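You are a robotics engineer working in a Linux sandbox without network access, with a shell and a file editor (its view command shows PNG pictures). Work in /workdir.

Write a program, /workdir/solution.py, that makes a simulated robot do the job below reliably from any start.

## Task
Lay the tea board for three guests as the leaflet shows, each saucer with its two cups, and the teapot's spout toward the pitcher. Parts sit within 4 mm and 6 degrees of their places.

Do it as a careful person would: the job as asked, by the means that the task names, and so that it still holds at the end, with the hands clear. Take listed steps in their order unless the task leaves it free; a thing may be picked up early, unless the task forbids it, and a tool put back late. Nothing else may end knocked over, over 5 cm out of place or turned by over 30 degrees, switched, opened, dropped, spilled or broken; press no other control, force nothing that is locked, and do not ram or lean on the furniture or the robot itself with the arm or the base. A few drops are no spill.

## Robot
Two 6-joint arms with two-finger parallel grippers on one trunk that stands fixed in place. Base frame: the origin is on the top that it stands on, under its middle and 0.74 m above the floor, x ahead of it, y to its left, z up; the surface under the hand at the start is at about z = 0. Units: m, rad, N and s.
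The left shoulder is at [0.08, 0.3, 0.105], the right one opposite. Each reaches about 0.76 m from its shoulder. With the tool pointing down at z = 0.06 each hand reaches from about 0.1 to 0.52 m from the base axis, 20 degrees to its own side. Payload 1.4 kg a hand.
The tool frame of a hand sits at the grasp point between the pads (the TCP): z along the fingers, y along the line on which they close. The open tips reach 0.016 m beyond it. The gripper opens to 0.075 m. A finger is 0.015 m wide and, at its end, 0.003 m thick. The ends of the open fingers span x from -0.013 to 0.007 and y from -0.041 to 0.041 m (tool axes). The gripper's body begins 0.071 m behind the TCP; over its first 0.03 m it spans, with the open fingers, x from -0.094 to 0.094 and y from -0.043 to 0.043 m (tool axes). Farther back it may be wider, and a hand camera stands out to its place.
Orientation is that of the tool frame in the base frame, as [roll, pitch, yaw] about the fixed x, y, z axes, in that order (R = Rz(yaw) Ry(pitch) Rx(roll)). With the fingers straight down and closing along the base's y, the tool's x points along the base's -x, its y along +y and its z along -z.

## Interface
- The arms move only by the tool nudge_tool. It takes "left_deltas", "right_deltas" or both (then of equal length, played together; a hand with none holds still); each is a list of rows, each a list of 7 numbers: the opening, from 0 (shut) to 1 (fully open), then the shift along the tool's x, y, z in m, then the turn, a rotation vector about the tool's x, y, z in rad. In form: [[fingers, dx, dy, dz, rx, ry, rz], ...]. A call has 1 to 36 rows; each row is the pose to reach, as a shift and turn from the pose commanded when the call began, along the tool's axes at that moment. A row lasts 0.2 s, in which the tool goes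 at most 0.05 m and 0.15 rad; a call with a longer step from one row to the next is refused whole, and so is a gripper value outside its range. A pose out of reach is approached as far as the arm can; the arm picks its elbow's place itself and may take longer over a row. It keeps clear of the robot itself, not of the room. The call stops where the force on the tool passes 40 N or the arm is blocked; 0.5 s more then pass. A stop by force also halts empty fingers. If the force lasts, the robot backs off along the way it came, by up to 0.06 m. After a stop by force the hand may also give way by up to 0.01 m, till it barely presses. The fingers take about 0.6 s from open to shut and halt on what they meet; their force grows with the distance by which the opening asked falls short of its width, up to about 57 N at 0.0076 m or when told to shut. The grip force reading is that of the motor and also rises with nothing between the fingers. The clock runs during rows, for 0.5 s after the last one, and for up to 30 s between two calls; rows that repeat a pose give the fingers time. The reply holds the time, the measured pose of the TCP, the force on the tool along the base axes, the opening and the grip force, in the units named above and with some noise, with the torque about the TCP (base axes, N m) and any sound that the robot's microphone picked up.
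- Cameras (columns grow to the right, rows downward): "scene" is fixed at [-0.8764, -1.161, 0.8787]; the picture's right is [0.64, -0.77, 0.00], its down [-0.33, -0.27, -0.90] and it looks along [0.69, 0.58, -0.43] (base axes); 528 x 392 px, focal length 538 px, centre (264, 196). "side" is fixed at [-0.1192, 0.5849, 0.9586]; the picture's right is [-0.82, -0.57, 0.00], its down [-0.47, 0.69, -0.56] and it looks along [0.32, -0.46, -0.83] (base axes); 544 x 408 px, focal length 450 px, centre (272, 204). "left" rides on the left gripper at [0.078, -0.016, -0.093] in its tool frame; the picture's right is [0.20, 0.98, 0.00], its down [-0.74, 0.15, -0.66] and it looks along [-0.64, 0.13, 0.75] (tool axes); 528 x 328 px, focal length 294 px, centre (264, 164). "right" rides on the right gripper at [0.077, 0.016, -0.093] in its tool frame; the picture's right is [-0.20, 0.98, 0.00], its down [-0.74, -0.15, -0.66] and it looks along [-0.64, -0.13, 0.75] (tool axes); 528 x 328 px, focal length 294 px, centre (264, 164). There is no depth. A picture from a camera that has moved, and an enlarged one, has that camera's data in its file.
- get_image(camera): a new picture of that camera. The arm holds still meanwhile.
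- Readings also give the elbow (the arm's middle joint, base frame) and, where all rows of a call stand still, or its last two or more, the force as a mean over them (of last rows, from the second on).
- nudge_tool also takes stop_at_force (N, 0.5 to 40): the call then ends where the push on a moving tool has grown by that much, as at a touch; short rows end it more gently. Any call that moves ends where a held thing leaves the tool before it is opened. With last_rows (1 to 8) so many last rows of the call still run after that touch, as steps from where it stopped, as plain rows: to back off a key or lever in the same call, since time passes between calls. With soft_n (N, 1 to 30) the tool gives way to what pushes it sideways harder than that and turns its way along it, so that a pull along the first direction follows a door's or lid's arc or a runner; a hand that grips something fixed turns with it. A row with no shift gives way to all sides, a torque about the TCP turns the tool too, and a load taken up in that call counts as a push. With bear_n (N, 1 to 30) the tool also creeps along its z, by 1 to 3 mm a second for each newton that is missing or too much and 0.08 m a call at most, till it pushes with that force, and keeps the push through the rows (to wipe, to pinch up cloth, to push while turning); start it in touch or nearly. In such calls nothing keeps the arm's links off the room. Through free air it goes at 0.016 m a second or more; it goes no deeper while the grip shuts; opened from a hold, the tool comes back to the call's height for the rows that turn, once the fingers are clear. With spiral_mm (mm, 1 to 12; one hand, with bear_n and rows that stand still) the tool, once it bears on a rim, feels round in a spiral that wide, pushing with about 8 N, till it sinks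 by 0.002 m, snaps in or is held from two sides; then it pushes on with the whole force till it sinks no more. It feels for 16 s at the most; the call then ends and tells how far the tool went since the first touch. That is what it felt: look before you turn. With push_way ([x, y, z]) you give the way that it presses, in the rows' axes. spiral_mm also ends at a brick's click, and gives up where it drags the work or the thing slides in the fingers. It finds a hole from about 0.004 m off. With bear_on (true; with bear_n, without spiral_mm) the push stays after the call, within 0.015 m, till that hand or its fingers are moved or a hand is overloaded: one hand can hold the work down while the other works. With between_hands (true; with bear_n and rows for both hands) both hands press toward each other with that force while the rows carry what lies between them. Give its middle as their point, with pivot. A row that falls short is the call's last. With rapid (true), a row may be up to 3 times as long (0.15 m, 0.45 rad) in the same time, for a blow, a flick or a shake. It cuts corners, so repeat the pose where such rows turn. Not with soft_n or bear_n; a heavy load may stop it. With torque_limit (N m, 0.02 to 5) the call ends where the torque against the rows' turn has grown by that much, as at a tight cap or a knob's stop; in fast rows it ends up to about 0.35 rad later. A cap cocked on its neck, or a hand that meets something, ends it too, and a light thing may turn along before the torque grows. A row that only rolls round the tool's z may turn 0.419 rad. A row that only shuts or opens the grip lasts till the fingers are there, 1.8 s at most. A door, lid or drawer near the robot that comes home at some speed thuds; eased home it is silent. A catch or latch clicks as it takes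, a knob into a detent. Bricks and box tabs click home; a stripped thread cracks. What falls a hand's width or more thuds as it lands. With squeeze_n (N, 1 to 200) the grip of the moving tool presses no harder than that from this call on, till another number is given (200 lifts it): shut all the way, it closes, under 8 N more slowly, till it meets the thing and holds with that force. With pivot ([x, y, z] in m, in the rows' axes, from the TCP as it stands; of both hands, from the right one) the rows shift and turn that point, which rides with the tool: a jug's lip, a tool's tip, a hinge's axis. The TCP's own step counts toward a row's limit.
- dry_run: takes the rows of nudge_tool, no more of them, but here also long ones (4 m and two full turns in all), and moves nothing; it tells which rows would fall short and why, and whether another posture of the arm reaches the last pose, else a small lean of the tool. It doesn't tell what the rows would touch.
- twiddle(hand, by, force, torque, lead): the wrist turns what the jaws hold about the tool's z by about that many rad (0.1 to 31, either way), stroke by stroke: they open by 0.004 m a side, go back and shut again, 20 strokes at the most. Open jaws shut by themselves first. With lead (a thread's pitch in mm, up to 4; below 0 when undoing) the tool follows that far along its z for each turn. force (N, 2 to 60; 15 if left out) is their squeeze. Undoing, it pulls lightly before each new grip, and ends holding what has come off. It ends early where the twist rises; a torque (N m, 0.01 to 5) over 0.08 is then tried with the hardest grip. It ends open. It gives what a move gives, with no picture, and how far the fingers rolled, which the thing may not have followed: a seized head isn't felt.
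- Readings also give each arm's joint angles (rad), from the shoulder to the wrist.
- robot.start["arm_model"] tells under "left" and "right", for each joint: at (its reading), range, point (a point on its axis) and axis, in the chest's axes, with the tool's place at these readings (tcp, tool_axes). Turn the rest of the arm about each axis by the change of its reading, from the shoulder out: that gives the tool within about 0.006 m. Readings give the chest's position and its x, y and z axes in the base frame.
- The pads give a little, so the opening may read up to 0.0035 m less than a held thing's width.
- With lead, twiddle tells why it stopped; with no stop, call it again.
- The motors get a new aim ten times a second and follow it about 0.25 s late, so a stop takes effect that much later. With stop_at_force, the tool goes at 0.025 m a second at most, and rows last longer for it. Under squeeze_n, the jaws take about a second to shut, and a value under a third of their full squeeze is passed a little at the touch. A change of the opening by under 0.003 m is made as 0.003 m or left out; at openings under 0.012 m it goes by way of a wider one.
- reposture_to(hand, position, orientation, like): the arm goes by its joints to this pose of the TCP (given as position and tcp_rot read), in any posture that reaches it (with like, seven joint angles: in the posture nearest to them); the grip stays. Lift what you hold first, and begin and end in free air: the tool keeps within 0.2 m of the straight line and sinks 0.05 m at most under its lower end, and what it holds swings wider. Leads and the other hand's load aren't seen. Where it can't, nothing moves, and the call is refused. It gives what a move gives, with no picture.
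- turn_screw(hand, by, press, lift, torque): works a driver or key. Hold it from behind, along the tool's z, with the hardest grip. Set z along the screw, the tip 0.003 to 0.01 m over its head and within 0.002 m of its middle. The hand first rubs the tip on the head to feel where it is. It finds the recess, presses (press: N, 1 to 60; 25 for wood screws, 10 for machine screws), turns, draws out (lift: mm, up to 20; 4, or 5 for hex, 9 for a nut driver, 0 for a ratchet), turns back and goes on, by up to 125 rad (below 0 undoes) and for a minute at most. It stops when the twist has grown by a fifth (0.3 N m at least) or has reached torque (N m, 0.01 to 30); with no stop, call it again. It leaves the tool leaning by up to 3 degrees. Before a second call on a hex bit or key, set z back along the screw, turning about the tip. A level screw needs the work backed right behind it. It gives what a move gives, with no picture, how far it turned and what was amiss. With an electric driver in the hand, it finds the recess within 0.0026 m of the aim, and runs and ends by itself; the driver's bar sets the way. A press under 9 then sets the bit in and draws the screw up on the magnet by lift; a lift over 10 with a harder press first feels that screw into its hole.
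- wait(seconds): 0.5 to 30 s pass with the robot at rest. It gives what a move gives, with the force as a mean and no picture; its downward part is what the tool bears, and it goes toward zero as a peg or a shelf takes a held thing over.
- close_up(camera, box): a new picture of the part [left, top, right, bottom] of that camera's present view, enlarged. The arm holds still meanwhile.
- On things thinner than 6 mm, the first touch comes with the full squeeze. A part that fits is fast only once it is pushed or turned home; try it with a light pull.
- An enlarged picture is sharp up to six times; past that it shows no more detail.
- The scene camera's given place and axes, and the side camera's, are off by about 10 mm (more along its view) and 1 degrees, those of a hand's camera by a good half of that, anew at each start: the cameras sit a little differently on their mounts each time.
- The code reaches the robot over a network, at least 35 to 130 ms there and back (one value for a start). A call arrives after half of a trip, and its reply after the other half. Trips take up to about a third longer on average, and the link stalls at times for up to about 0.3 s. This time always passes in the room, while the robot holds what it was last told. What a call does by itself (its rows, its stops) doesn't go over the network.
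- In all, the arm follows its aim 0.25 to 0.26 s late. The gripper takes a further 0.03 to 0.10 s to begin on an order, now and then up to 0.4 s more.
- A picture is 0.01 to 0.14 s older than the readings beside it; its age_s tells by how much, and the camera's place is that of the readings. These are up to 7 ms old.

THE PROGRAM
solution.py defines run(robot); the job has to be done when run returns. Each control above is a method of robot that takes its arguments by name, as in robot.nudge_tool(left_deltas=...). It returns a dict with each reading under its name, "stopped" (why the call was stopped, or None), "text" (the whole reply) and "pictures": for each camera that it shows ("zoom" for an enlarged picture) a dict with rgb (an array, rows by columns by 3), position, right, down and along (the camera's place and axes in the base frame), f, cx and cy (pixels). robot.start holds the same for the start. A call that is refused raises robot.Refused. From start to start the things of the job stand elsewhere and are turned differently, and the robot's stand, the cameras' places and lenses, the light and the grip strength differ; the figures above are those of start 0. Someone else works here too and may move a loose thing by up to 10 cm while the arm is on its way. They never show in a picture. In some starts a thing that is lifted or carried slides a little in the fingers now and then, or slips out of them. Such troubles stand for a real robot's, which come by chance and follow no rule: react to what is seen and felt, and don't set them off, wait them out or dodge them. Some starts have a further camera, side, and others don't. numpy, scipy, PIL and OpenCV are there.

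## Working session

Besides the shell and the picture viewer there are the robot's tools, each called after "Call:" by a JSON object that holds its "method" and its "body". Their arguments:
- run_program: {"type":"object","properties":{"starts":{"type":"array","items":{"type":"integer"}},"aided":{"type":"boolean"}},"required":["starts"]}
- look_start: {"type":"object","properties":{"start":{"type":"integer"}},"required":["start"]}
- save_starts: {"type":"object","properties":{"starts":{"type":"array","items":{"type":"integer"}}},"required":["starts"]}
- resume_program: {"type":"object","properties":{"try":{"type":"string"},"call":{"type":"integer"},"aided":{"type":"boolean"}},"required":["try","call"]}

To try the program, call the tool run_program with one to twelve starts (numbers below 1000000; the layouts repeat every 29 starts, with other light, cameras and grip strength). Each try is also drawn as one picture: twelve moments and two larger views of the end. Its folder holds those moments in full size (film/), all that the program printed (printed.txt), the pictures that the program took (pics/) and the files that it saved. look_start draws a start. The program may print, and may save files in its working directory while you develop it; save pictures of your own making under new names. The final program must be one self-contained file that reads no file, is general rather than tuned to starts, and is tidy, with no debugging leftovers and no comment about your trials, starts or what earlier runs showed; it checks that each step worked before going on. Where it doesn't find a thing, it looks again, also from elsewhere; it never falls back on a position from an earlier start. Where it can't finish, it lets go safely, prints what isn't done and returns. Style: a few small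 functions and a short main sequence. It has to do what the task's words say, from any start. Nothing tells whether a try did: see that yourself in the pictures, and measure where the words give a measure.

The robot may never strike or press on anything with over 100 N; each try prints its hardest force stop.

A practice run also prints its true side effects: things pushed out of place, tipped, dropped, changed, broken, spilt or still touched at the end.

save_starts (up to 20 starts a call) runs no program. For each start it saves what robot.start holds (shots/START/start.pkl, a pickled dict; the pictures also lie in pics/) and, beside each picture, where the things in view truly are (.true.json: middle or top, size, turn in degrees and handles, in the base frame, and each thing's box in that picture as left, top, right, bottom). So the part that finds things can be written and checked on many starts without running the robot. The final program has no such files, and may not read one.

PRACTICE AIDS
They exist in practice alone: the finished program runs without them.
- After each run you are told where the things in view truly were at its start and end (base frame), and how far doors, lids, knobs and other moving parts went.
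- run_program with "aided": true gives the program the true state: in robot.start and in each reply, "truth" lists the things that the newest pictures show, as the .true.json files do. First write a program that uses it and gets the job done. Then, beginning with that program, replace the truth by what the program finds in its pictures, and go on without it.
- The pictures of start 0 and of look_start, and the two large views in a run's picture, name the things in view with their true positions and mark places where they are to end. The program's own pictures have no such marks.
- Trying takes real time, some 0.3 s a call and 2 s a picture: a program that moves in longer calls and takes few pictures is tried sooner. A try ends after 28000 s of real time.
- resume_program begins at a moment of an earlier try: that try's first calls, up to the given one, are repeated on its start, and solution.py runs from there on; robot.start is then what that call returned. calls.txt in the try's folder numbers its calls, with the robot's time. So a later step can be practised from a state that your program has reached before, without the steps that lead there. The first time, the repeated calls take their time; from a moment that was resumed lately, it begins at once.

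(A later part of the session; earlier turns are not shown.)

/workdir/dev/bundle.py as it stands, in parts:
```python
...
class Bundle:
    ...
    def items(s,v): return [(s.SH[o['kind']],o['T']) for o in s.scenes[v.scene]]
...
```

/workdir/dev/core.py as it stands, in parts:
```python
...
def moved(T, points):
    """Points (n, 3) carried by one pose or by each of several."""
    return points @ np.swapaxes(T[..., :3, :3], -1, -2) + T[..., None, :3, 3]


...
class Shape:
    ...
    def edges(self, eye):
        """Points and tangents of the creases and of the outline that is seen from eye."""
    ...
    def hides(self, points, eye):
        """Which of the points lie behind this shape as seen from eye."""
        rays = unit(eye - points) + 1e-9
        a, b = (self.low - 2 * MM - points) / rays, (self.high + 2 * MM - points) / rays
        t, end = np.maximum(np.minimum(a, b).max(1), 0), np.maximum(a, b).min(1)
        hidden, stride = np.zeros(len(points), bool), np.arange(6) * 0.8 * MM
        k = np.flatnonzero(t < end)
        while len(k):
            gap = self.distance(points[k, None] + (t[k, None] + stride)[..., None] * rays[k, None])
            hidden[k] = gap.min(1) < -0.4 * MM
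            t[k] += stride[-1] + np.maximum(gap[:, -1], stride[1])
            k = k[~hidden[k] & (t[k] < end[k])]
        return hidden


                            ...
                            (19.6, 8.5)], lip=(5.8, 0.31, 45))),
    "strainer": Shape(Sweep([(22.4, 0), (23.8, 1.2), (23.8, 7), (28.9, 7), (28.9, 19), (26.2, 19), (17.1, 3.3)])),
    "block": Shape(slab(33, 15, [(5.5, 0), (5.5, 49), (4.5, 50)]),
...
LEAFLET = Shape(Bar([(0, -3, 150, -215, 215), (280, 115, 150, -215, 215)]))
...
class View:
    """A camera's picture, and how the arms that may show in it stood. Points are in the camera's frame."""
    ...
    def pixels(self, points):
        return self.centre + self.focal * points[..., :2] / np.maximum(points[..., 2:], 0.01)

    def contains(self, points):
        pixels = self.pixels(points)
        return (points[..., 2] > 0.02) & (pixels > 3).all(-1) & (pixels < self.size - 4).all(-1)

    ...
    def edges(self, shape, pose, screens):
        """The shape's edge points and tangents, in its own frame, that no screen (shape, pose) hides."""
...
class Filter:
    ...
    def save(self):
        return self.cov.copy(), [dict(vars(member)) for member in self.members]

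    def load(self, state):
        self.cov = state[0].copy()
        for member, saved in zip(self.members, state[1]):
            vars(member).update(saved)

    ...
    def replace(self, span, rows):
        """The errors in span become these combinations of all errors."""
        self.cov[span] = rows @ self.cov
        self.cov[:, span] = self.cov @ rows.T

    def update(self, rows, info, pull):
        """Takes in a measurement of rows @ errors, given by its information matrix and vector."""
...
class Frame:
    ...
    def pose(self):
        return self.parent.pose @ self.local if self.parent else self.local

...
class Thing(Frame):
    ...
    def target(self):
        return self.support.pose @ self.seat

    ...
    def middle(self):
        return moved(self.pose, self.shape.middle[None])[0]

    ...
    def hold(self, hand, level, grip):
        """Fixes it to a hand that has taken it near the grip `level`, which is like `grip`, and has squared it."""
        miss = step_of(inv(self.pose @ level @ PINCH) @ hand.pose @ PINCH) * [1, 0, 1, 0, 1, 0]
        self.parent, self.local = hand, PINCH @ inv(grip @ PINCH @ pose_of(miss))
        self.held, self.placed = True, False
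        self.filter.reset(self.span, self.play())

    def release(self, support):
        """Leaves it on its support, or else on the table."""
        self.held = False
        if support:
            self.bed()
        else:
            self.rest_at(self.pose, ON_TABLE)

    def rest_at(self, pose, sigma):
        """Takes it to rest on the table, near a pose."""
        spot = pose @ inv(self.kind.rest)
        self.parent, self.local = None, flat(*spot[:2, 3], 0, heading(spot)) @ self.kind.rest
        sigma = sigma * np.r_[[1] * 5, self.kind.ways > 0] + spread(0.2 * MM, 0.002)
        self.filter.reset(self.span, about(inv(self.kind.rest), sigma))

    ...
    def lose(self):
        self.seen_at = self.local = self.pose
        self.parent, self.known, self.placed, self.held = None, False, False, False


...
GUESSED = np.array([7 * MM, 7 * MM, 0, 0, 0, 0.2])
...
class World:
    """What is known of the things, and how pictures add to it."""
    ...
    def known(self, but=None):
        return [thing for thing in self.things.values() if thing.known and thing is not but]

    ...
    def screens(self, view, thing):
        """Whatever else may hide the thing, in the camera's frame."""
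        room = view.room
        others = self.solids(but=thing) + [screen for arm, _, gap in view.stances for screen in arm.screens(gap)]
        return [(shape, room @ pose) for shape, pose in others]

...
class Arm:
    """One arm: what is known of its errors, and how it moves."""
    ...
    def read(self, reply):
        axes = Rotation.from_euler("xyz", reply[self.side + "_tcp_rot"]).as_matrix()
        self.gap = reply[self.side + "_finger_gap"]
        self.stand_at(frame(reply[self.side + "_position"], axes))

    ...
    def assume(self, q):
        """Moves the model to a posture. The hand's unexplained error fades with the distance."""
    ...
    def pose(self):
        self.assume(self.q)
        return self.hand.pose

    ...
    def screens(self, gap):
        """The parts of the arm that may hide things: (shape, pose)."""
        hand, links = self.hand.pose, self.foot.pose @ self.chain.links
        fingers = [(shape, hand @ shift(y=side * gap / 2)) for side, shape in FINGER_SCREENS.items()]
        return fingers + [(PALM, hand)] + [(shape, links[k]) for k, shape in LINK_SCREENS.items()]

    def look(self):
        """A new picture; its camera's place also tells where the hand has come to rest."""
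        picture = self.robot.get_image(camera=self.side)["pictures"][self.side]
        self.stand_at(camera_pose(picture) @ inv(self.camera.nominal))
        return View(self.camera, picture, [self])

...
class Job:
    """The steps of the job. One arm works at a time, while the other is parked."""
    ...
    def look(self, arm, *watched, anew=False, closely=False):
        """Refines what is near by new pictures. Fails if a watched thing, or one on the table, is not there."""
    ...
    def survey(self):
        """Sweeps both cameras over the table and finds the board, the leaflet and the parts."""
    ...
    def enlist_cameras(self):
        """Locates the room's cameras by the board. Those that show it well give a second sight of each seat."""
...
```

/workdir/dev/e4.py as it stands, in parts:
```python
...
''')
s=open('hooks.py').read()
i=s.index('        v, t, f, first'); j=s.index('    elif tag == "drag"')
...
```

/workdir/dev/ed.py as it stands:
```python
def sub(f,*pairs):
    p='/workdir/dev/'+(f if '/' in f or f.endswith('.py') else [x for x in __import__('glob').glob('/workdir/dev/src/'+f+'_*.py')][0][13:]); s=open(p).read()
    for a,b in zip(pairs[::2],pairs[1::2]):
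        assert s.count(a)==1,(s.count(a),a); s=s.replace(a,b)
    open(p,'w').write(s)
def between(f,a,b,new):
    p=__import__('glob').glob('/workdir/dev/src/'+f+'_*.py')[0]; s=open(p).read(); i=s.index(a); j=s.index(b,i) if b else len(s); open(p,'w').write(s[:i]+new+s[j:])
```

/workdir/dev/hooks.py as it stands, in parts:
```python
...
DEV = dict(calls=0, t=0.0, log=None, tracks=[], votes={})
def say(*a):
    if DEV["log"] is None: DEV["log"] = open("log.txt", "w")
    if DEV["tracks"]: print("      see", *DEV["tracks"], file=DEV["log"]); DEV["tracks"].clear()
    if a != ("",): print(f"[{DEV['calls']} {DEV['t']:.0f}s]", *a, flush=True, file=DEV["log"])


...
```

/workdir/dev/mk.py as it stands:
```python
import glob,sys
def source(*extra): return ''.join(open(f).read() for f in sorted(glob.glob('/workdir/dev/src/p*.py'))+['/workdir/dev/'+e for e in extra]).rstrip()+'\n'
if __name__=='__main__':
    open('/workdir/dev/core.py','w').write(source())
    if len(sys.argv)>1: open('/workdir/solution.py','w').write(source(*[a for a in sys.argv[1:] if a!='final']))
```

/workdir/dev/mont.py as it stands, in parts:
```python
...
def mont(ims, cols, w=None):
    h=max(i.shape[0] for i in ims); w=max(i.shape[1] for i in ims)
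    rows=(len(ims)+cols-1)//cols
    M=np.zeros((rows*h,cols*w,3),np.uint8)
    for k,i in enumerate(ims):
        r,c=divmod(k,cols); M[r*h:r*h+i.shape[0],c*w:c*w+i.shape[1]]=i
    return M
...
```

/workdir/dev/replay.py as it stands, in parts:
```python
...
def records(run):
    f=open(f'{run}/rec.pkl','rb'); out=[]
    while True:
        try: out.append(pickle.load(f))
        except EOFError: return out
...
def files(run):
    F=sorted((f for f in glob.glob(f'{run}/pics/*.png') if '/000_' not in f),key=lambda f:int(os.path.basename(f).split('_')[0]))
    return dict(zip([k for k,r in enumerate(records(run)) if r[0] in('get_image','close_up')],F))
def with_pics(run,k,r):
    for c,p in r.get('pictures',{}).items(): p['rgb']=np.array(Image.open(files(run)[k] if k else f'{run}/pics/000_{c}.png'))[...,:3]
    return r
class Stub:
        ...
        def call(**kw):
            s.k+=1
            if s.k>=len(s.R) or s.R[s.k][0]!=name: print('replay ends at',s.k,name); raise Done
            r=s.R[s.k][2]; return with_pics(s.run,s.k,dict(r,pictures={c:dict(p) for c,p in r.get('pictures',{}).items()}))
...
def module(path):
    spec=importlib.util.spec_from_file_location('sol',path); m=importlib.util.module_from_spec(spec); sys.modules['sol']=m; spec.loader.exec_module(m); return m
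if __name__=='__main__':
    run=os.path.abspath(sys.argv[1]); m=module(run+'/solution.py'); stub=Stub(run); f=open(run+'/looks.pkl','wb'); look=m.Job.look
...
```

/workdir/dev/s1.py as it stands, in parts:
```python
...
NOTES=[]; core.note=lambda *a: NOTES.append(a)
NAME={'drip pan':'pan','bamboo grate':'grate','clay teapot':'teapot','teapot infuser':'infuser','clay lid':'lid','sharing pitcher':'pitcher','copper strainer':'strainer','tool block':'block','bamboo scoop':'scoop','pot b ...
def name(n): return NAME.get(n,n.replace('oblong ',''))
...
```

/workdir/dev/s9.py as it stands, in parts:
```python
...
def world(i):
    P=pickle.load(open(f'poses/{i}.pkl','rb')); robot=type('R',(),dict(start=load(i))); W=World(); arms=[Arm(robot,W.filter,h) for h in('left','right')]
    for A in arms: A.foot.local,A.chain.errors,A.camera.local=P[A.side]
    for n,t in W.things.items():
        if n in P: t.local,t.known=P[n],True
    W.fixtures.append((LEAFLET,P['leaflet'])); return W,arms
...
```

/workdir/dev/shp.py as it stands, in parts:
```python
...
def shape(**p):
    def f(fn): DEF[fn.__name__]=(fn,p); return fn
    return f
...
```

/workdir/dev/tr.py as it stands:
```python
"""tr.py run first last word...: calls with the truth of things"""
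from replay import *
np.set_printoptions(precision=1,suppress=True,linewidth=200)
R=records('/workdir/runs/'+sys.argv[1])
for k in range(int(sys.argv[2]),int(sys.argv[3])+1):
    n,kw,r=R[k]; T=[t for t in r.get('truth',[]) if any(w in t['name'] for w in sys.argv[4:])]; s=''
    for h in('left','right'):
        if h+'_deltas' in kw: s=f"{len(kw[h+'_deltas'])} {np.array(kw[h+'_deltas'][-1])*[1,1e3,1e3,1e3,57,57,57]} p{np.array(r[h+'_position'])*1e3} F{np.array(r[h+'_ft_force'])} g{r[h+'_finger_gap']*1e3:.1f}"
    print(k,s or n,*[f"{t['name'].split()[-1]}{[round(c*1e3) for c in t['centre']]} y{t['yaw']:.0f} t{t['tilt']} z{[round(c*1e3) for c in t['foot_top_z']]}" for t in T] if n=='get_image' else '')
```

```bash
cd /workdir/dev; export OMP_NUM_THREADS=1 OPENBLAS_NUM_THREADS=1; sed -n '/PLAN infuser/,/\[150/p' ../runs/028_start7/log.txt | cut -c1-200 | head -30; python tr.py 028_start7 131 146 infuser | cut -c1-200; python - <<'E'
from replay import *
R=records('/workdir/runs/028_start7'); print(R[138][2]['text'][:900]); print(np.round(np.array(R[138][1]['right_deltas'])[:6],3))
E
cat > ov.py <<'E'
"""ov.py run call[r][:thing]... : overlays from looks.pkl, enlarged round a thing"""
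import sys,pickle,types; from core import *; from mont import mont,Image; from replay import records,files
def pickles(path):
    f=open(path,'rb'); out=[]
    while True:
        try: out.append(pickle.load(f))
        except EOFError: return out
def looks(run): return {c:l for l in pickles(f'{run}/looks.pkl') for c in range(l['call'],l['last']+1)}
def scene(run,c,l,R):
    W=World(); p=dict(next(iter(R[c][2]['pictures'].values())),rgb=np.array(Image.open(files(run)[c]))[...,:3]); name=R[c][1]['camera']; W.fixtures.append((LEAFLET,l['leaflet']))
    N=types.SimpleNamespace; arms=[N(q=0,gap=g,assume=lambda q:0,screens=lambda gap,L=L,H=H:Arm.screens(N(hand=N(pose=H),foot=N(pose=np.eye(4)),chain=N(links=L)),gap)) for s,(L,H,g) in l['links'].items() if s==name or name in('scene','side')]
    for n,T in l['poses'].items(): W.things[n].local,W.things[n].known=T,True
    return W,View(N(pose=l['cameras'][name]),p,arms)
def draw(W,v,focus=None,size=640,marks=True):
    back=v.room; c,s=np.zeros(2),size/v.size[0]; h=int(size*v.size[1]/v.size[0])
    if focus:
        t=W.things[focus]; u=v.pixels(moved(back@t.pose,t.shape.skin)); w=np.ptp(u,axis=0).max()*1.25+20; s=size/w; c=(u.min(0)+u.max(0))/2-w/2; h=size
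    g=(v.rgb/max(np.percentile(v.rgb,99),60)).clip(0,1)**0.6*255
    im=cv2.warpAffine(g.astype('u1'),np.array([[s,0,-c[0]*s],[0,s,-c[1]*s]]),(size,h),flags=cv2.INTER_CUBIC)
    for t in W.known() if marks else []:
        T=back@t.pose
        if not v.contains(moved(T,t.shape.skin)).any(): continue
        for u in (v.pixels(moved(T,v.edges(t.shape,T,W.screens(v,t))[0]))-c)*s: cv2.circle(im,(int(u[0]*16),int(u[1]*16)),14,(255,255,0) if t.name==focus else (0,255,255),-1,cv2.LINE_AA,4)
    return im
if __name__=='__main__':
    run='/workdir/runs/'+sys.argv[1]; L=looks(run); R=records(run); ims=[]; size=640 if len(sys.argv)<7 else 500
    for a in sys.argv[2:]:
        c,_,f=a.partition(':'); raw=c.endswith('r'); c=min(L,key=lambda k:abs(k-int(c.rstrip('r')))); im=draw(*scene(run,c,L[c],R),f.replace('_',' ') or None,size,marks=not raw); cv2.putText(im,str(c),(5,20),0,.7,(255,0,255),2); ims.append(im)
    h=max(i.shape[0] for i in ims); ims=[np.pad(i,((0,h-i.shape[0]),(0,0),(0,0))) for i in ims]
    Image.fromarray(mont(ims,2 if len(ims)<5 else 3)).save('a.png')
E
python ov.py 028_start7 140 142 144 133
```

```text
[129 179s] PLAN infuser 0.8 right tilt 20 20 at [ 289.7 -699.6   -0. ] 
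      see block:125=81 infuser:57=80
      see block:126=85 infuser:69=71
[135 191s] grasp [-0.5  0.2 -1.2 -0.1  0.1  0.2]
[138 196s] STOP stopped in row 5 (right hand): the held thing left the tool; the commanded pose is now the measured one | ["right joints allow a turn about the tool's z of: [2.269, -1.92]"]
[138 196s] TROUBLE infuser it slipped out of the fingers
[142 204s] find infuser 0.27 False False [ 318.7 -629.1    0.5]
[144 208s] find infuser 0.16 False False [ 318.6 -629.2    0.3]
      see board:54=71
[146 211s] find infuser 0.20 False False [ 197.1 -854.9   -2.5]
[148 213s] find infuser 0.09 False False [ 197.1 -854.8   -2.5]
      see board:244=100
      see board:390=75
      see board:71=93
      see board:636=91
      see board:864=85
      see board:144=72
      see board:411=84<W2.5:74[ 1.3  0.5 -0.  -0.  -0.   0.5]>
      see board:655=83
      see board:357=80
[192 326s] TROUBLE infuser the infuser is not to be seen
[195 333s] find infuser 0.16 False False [ 315.8 -627.7   -2.2]
[197 338s] find infuser 0.16 False False [ 315.8 -627.7   -2.2]
      see board:52=87
[201 343s] find infuser 0.20 False False [ 328.1 -632.1    1. ]
[203 346s] find infuser 0.20 False False [ 328.1 -632.1    1. ]
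      see board:245=100
      see board:382=74
      see board:71=93
      see board:640=91
131 get_image infuser[286, -698, 24] y30 t0 z[0, 48]
132 2 [ 0.9 -2.3  3.2  4.8 -0.5 -0.3 -0.5] p[ 271.9 -673.5  107.9] F[-3.   4.3 -1.3] g69.2
133 3 [ 0.9 -3.9  1.1 34.5  0.1  0.2 -0.1] p[ 282.7 -683.    76.9] F[-1.3  2.4  0.8] g69.2
134 get_image infuser[286, -698, 24] y30 t0 z[0, 48]
135 4 [ 0.9 -4.5 -1.  24.   0.4  0.   0.3] p[ 290.6 -691.8   55.3] F[-1.8  3.4 -0.9] g69.2
136 2 [0. 0. 0. 0. 0. 0. 0.] p[ 290.7 -692.8   54.9] F[ 1.2 -0.8  0.3] g50.7
137 2 [  0.   -5.2   0.  -14.1   0.   -0.   -0. ] p[ 291.2 -693.7   68. ] F[-0.4  1.2 -2.2] g50.7
138 21 [   0.   257.9  437.3 -192.4  -19.2    1.4  -56.1] p[ 274.7 -657.2  139.8] F[ 0.3 -0.1  0.5] g33.0
139 4 [  0.    8.    0.  -58.7   0.    0.    0. ] p[ 257.4 -638.7  192.6] F[ 1.2 -0.3  0.1] g8.1
140 2 [1. 0. 0. 0. 0. 0. 0.] p[ 257.5 -638.6  192.8] F[ 1.5 -2.3 -0.1] g75.0
141 16 [   1.   -18.1  -67.2   30.     1.5   28.1 -106. ] p[ 224.9 -701.6  169.7] F[-2.   3.7 -2.1] g75.0
142 get_image infuser[316, -629, 24] y-5 t83 z[-9, 58]
143 18 [   1.  -150.    95.4    3.7  -11.4  -16.5  119.7] p[ 220.8 -532.8  115.1] F[ 0.1 -1.5  0.7] g75.0
144 get_image infuser[316, -629, 24] y-5 t83 z[-9, 58]
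145 10 [   1.   -56.5 -120.9    8.2  -11.4    0.1  -58.1] p[ 138.3 -637.1  118.1] F[-1.   4.2 -2.2] g75.0
146 get_image infuser[316, -629, 24] y-5 t83 z[-9, 58]
time: 196.4
left_position: [-0.0113, 0.6175, 0.2578]
left_tcp_rot: [2.922, -0.689, 3.056]
left_ft_force: [0.0, 0.4, 0.0]
left_torque: [-0.02, -0.03, -0.02]
left_finger_gap: 0.0
left_gripper_force: 42.1
left_joint angles: [-1.344, -0.003, 0.0, 1.578, 1.398, 2.272, -1.569]
left_elbow: [0.064, 0.3188, 0.3691]
right_position: [0.2747, -0.6572, 0.1398]
right_tcp_rot: [3.126, 0.328, 2.288]
right_ft_force: [0.3, -0.1, 0.5]
right_torque: [-0.02, 0.01, 0.02]
right_finger_gap: 0.033
right_gripper_force: 0.0
right_joint angles: [-1.042, 0.443, 0.0, 1.216, 1.162, 1.494, -0.178]
right_elbow: [0.1271, -0.4149, 0.344]
right joints allow a turn about the tool's z of: [2.269, -1.92]
chest position: [-0.0, 0.0001, 0.105]
chest axes: [[1.0, 0.0, 0.0], [0.0, 1.0, 0.0], [0.0, 0.0, 1.0]]
stopped in row 5 (right hand): the held thing left the tool; the commanded pose is now the measured one
[[ 0.     0.001  0.002 -0.014 -0.    -0.    -0.   ]
 [ 0.     0.005  0.005 -0.041 -0.    -0.    -0.   ]
 [ 0.     0.01   0.008 -0.067 -0.001 -0.001 -0.   ]
 [ 0.     0.014  0.01  -0.081 -0.001 -0.001 -0.   ]
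 [ 0.     0.012  0.03  -0.082 -0.013  0.001 -0.035]
 [ 0.     0.011  0.069 -0.085 -0.036  0.003 -0.101]]
```

View /workdir/dev/a.png

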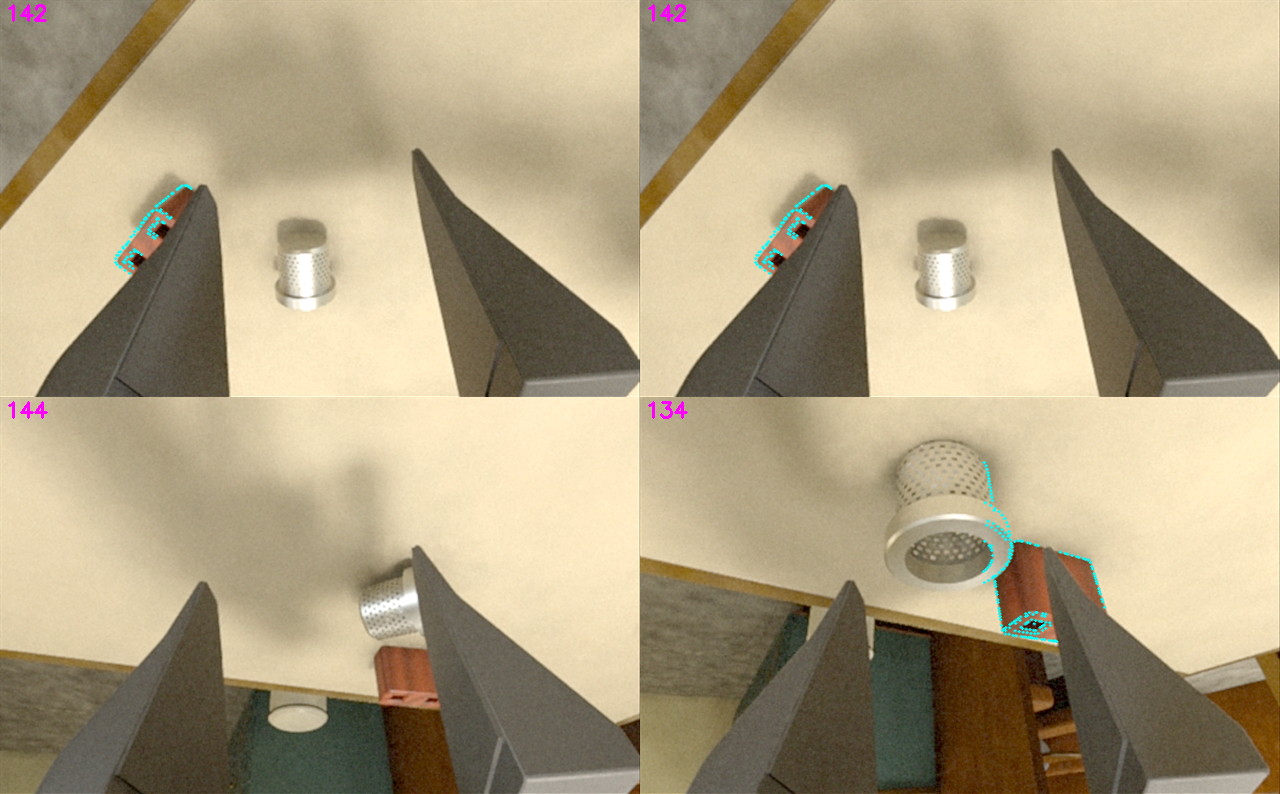

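```bash
cd /workdir/dev; export OMP_NUM_THREADS=1 OPENBLAS_NUM_THREADS=1
python - <<'E'
from ed import *
sub('p2','''        t, end = np.maximum(np.minimum(a, b).max(1), 0), np.maximum(a, b).min(1)
''','''        t = np.maximum(np.minimum(a, b).max(1), 0)
        end = np.minimum(np.maximum(a, b).min(1), np.linalg.norm(eye - points, axis=1))
''')
E
python mk.py; cat > ev.py <<'E'
"""ev.py run [last call] [-v] [-nofixed]: replays the run's looks with the present code; errors of held thing against support"""
import sys,time,os,pickle,numpy as np; from replay import *; from mk import source; from ov import pickles
os.makedirs('/tmp/ev',exist_ok=True); run='/workdir/runs/'+sys.argv[1]; os.chdir('/tmp/ev'); path=f'/tmp/ev/sol{os.getpid()}.py'; open(path,'w').write(source('hooks.py')); m=module(path); globals().update({k:v for k,v in vars(m).items() if k not in('run','__name__')})
NAME={'drip pan':'pan','bamboo grate':'grate','clay teapot':'teapot','teapot infuser':'infuser','clay lid':'lid','sharing pitcher':'pitcher','copper strainer':'strainer','tool block':'block','bamboo scoop':'scoop','pot brush':'brush'}
def name(n): return NAME.get(n,n.replace('oblong ',''))
last=int(sys.argv[2]) if len(sys.argv)>2 and sys.argv[2].isdigit() else 9999
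m.DEV['log']=sys.stdout if '-v' in sys.argv else open(f'/tmp/ev/{sys.argv[1]}.log','w'); m.event=lambda *a:0; m.dump_look=lambda *a:0
stub=Stub(run); job=Job(stub); job.survey(); job.enlist_cameras(); T=job.world.things; arms={a.side:a for a in job.arms}; R=stub.R; t0=time.process_time()
def goto(c):
    for k in range(stub.k+1,c+1):
        for a in job.arms:
            if a.side+'_deltas' in R[k][1]: a.read(R[k][2])
    stub.k=c; m.DEV['calls']=c
END={name(t['name']):t for r in R for t in r[2].get('truth',[])}; rows=[]
def main():
  for c,what,*a in pickles(run+'/events.pkl'):
    if c>last: break
    goto(c)
    if what=='look':
        arm=arms[a[0]]; w=[T[n] for n in a[1]]
        for p in job.parts: p.placed=p.name in a[3]
        if not w[0].known: print('unknown',w[0].name); continue
        if '-nofixed' in sys.argv: a[2]['closely']=False
        try: job.look(arm,*w,**a[2])
        except Failed as e: print(c,'FAILED',e)
        m.say(''); tr={name(t['name']):t for t in R[c+1][2].get('truth',[])}; t=w[0]
        if t.held and len(w)>1 and t.name in tr and np.linalg.norm(np.array(END[t.name]['centre'][:2])-t.target[:2,3])<0.02:
            mid=t.shape.middle[None]; est=(moved(t.pose,mid)-moved(t.target,mid))[0]; true=np.array(tr[t.name]['centre'])-END[t.name]['centre']
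            tilt=np.degrees(np.arccos(t.pose[2,2])); rows.append((t.name,c,(est-true)*1e3,tilt-tr[t.name]['tilt']))
    elif what=='hold': t=T[a[0]]; hand=job.world.filter.members[a[1]]; arm=next(x for x in job.arms if x.hand is hand); arm.assume(arm.q); t.hold(hand,a[2],a[3]); arm.load=t
    elif what=='release':
        t=T[a[0]]; arm=next(x for x in job.arms if x.load is t); arm.load=None; arm.assume(arm.q); t.release(t.support if a[1] else None)
    elif what=='lose':
        T[a[0]].lose()
        for x in job.arms: x.load=None
    elif what=='search' and not T[a[0]].known:
        L=next((l for l in pickles(run+'/looks.pkl') if l['call']>c and a[0] in l['poses']),None)
        if L: T[a[0]].rest_at(L['poses'][a[0]],GUESSED/2); T[a[0]].known=True
if '-p' in sys.argv:
    import cProfile,pstats; cProfile.run('main()','/tmp/ev/prof'); pstats.Stats('/tmp/ev/prof').sort_stats('cumtime').print_stats(22)
else: main()
for n in dict.fromkeys(r[0] for r in rows): print(f'{n:18}',*[f"{r[1]}{r[2]}{r[3]:.0f}" for r in rows if r[0]==n][:4])
E=np.array([r[2] for r in rows]); print('rms',np.sqrt((E**2).mean(0)).round(2).tolist(),'max',np.abs(E).max(0),'cpu',round(time.process_time()-t0))
E
python ev.py 028_start3 -p 2>&1 | cut -c1-150 | grep -v "^$" > o1.txt & python ev.py 028_start3 -nofixed > o2.txt 2>&1; wait; cat o1.txt o2.txt | sed 's/  */ /g; s/\/tmp.ev.sol[0-9]*.py//'
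```

```text
73 FAILED the grate is not where it was
77 FAILED the grate is not where it was
Fri Dec 25 00:33:58 2026 /tmp/ev/prof
 81633298 function calls (79187929 primitive calls) in 250.116 seconds
 Ordered by: cumulative time
 List reduced from 510 to 22 due to restriction <22>
 ncalls tottime percall cumtime percall filename:lineno(function)
 1 0.000 0.000 250.116 250.116 {built-in method builtins.exec}
 1 0.000 0.000 250.116 250.116 <string>:1(<module>)
 1 0.008 0.008 250.116 250.116 /workdir/dev/ev.py:15(main)
 170/168 0.002 0.000 249.830 1.487 :1938(call)
 126 0.002 0.000 249.810 1.983 :1954(dumped_look)
 126 0.059 0.000 249.808 1.983 :1604(look)
 754 0.124 0.000 246.285 0.327 :1026(track)
 1950 0.083 0.000 245.076 0.126 :1015(refine)
 5198 0.200 0.000 232.727 0.045 :1005(measure)
 4986 1.786 0.000 225.656 0.045 :577(fit_edges)
 8853 3.713 0.000 109.305 0.012 :488(edges)
 3865 25.401 0.007 78.986 0.020 :520(search)
 313492 16.152 0.000 78.969 0.000 :251(hides)
 187785 1.583 0.000 42.359 0.000 :224(distance)
 3865 5.017 0.001 24.966 0.006 :538(_edge_maps)
 23665 10.194 0.000 23.639 0.001 :549(match)
 2126638 22.586 0.000 22.586 0.000 {method 'reduce' of 'numpy.ufunc' objects}
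 838379 0.438 0.000 19.409 0.000 {method 'clip' of 'numpy.ndarray' objects}
 236871 13.930 0.000 17.631 0.000 :152(distance)
pan 52[ 0.1 0.1 -0.8]0 56[ 0.3 0.7 -0.3]0 63[-0.2 0.7 -1.2]0
grate 86[ 0.8 -0.6 -0.2]-0 90[ 0.1 -0.5 0. ]0 96[-0. -1.1 0.4]0
teapot 115[ 1.4 -2.2 0.7]-0 119[ 1. -1.2 0.9]0 125[ 0.8 -2.5 0.4]-1
infuser 143[-0.2 -0.9 -0.5]-0 147[ 0.8 -1.5 0.1]-1 159[ 0.1 -0.8 -0. ]0
lid 176[ 1.4 -1.1 -0.2]-0 180[ 1.3 -1.5 0.3]0 188[ 0.8 -0.2 -0.1]0
pitcher 205[ 0.3 -0.1 -0.3]-0 209[-0.5 -0.1 -0.7]0 215[-0.5 -0.1 -0.6]0
strainer 233[ 1.7 -0.9 0.4]0 237[ 1.9 -1.1 0.8]0 246[ 1.5 -0.6 -0. ]0
block 276[ 1.1 -0.5 -0.5]0 280[ 1.1 0.4 -0.7]0 286[ 0.9 0.1 -0.5]-0
scoop 302[ 1.3 -0.5 -0.1]-0 306[0.6 0.1 0.2]1 313[ 0.3 -0. -0.2]1
brush 343[-0.3 -0.2 0.2]-0 347[-0.8 -0. -0.5]0 357[-0.6 -0.1 0.4]-0 362[-0.4 -0.8 0.1]0
green saucer 389[1.3 1.6 2.1]-1 393[1.1 1.2 1.8]-1 401[0.7 1.4 1.4]-0
white saucer 418[ 0.8 -0.6 0.6]-0 422[ 1. -0.7 0.9]-1 430[ 0.6 -0.8 0.6]0
green aroma cup 481[0.9 0.1 0.9]-0 485[ 1.5 -0.1 1. ]0 491[ 1.4 -0.9 0.6]0
white aroma cup 507[1.2 0.6 0.4]-0 511[1.6 0.8 0.5]-0 519[1.3 0.4 1.1]-1
green tasting cup 564[-0.2 -0.4 0.6]2 568[-0.2 -1.1 0.4]-1 576[-0.2 -0.2 0.5]-1
white tasting cup 593[ 0.7 -0.8 0. ]1 597[ 0.9 -0.4 0.4]-1 607[ 1.1 -0.7 0.5]-1
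rms [0.94, 0.88, 0.7] max [1.9 2.5 2.1] cpu 247
73 FAILED the grate is not where it was
77 FAILED the grate is not where it was
pan 52[ 0.3 0.4 -1.5]1 56[ 0.3 1.2 -1. ]1 63[-0.2 1.1 -1.7]0
grate 86[ 1.1 -0.2 -1. ]-0 90[ 0.2 0.4 -0.9]0 96[ 0. -0.5 -0.4]0
teapot 115[ 1.3 -1.8 0.8]0 119[ 0.8 -1. 0.7]1 125[ 0.5 -2.3 0.3]-1
infuser 143[ 0.7 -1.1 -1.1]0 147[ 1.4 -1.6 -0.3]-1 159[ 0.7 -0.8 -0.4]0
lid 176[ 1.8 -1. 0.3]0 180[ 1.6 -1.3 0.9]1 188[ 1.1 -0.5 1. ]0
pitcher 205[ 0.3 0.1 -0.4]-0 209[-0.6 -0.1 -0.8]0 215[-0.8 -0.5 -0.4]0
strainer 233[ 2.2 -1.3 0.1]-0 237[ 2.1 -1.4 0.7]0 246[ 1.7 -1. -0.1]1
block 276[ 0.9 -0.5 -0.2]0 280[ 0.7 0.3 -0.3]0 286[0.2 0.1 0. ]-0
scoop 302[ 1.5 0.5 -0.4]0 306[0.8 0.8 0. ]2 313[ 0. 0.7 -0.4]2
brush 343[-0.1 -0. 0.6]2 347[-0.5 0.1 0.1]5 357[-2.4 -0. 0.7]-1 362[-2.3 -1.1 -0.4]1
green saucer 389[1.3 1.8 2.3]-1 393[1. 1.5 2.2]-1 401[0.6 1.7 1.6]-0
white saucer 418[ 0.8 -0.5 0.8]-1 422[ 1. -0.6 1.2]-1 430[ 0.6 -0.6 0.9]0
green aroma cup 481[0.8 0. 1.2]-1 485[ 1.5 -0.2 1.1]0 491[ 1.1 -1.1 0.9]1
white aroma cup 507[0.5 0.5 0.9]-0 511[0.7 0.7 1.1]0 519[0.4 0.2 1.5]-0
green tasting cup 564[-0.4 0.1 0.3]2 568[-0.3 -0.8 0.4]-1 576[-0.3 0. 0.4]-1
white tasting cup 593[ 0.9 -1. -1.1]1 597[ 1.1 -0.5 -0.1]-1 607[ 1.3 -0.6 0.2]-1
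rms [1.12, 0.91, 0.9] max [2.4 2.3 2.3] cpu 40
```

```bash
cd /workdir/dev; ls; wc -l src/*
```

```text
a.png
a0.png
a1.png
a2.png
a3.png
b.png
base.py
bun2.pkl
bun2.py
bun3.py
bun4.py
bundle.pkl
bundle.py
c.png
cams.pkl
col0.pkl
col1.pkl
core.py
data.py
e1.py
e2.py
e3.py
e4.py
ed.py
ev.py
f1.pkl
f2.pkl
fit.py
geo.py
hooks.py
init.pkl
kin.py
kin2.py
kin3.py
kinerr.pkl
lg.sh
mk.py
mont.py
o1.txt
o2.txt
ov.py
poses
probe_env.py
probe_scan.py
probe_self.py
probe_self2.py
probe_servo.py
probe_zoom.py
replay.py
s1.py
s10.py
s2.py
s3.py
s4.py
s5.py
s6.py
s7.py
s8.py
s9.py
scene0.png
scene18.png
scene27.png
scene9.png
selfb.pkl
shp.py
sol_keep.py
src
src_ctx5
src_ctx6
src_ctx7
t1.py
t10.py
t11.py
t12.py
t13.py
t14.py
t2.py
t3.py
t4.py
t5.py
t6.py
t7.py
t8.py
t9.py
tab.py
top.py
tr.py
u1.py
u2.py
u3.py
v1.py
v2.py
zv.py
   93 src/p1_math.py
  213 src/p2_shapes.py
   76 src/p2b_models.py
   42 src/p3_kin.py
  177 src/p4_vision.py
  134 src/p5_filter.py
  449 src/p6_world.py
  160 src/p7_arm.py
  227 src/p8_plan.py
  286 src/p9_job.py
 1857 total
```

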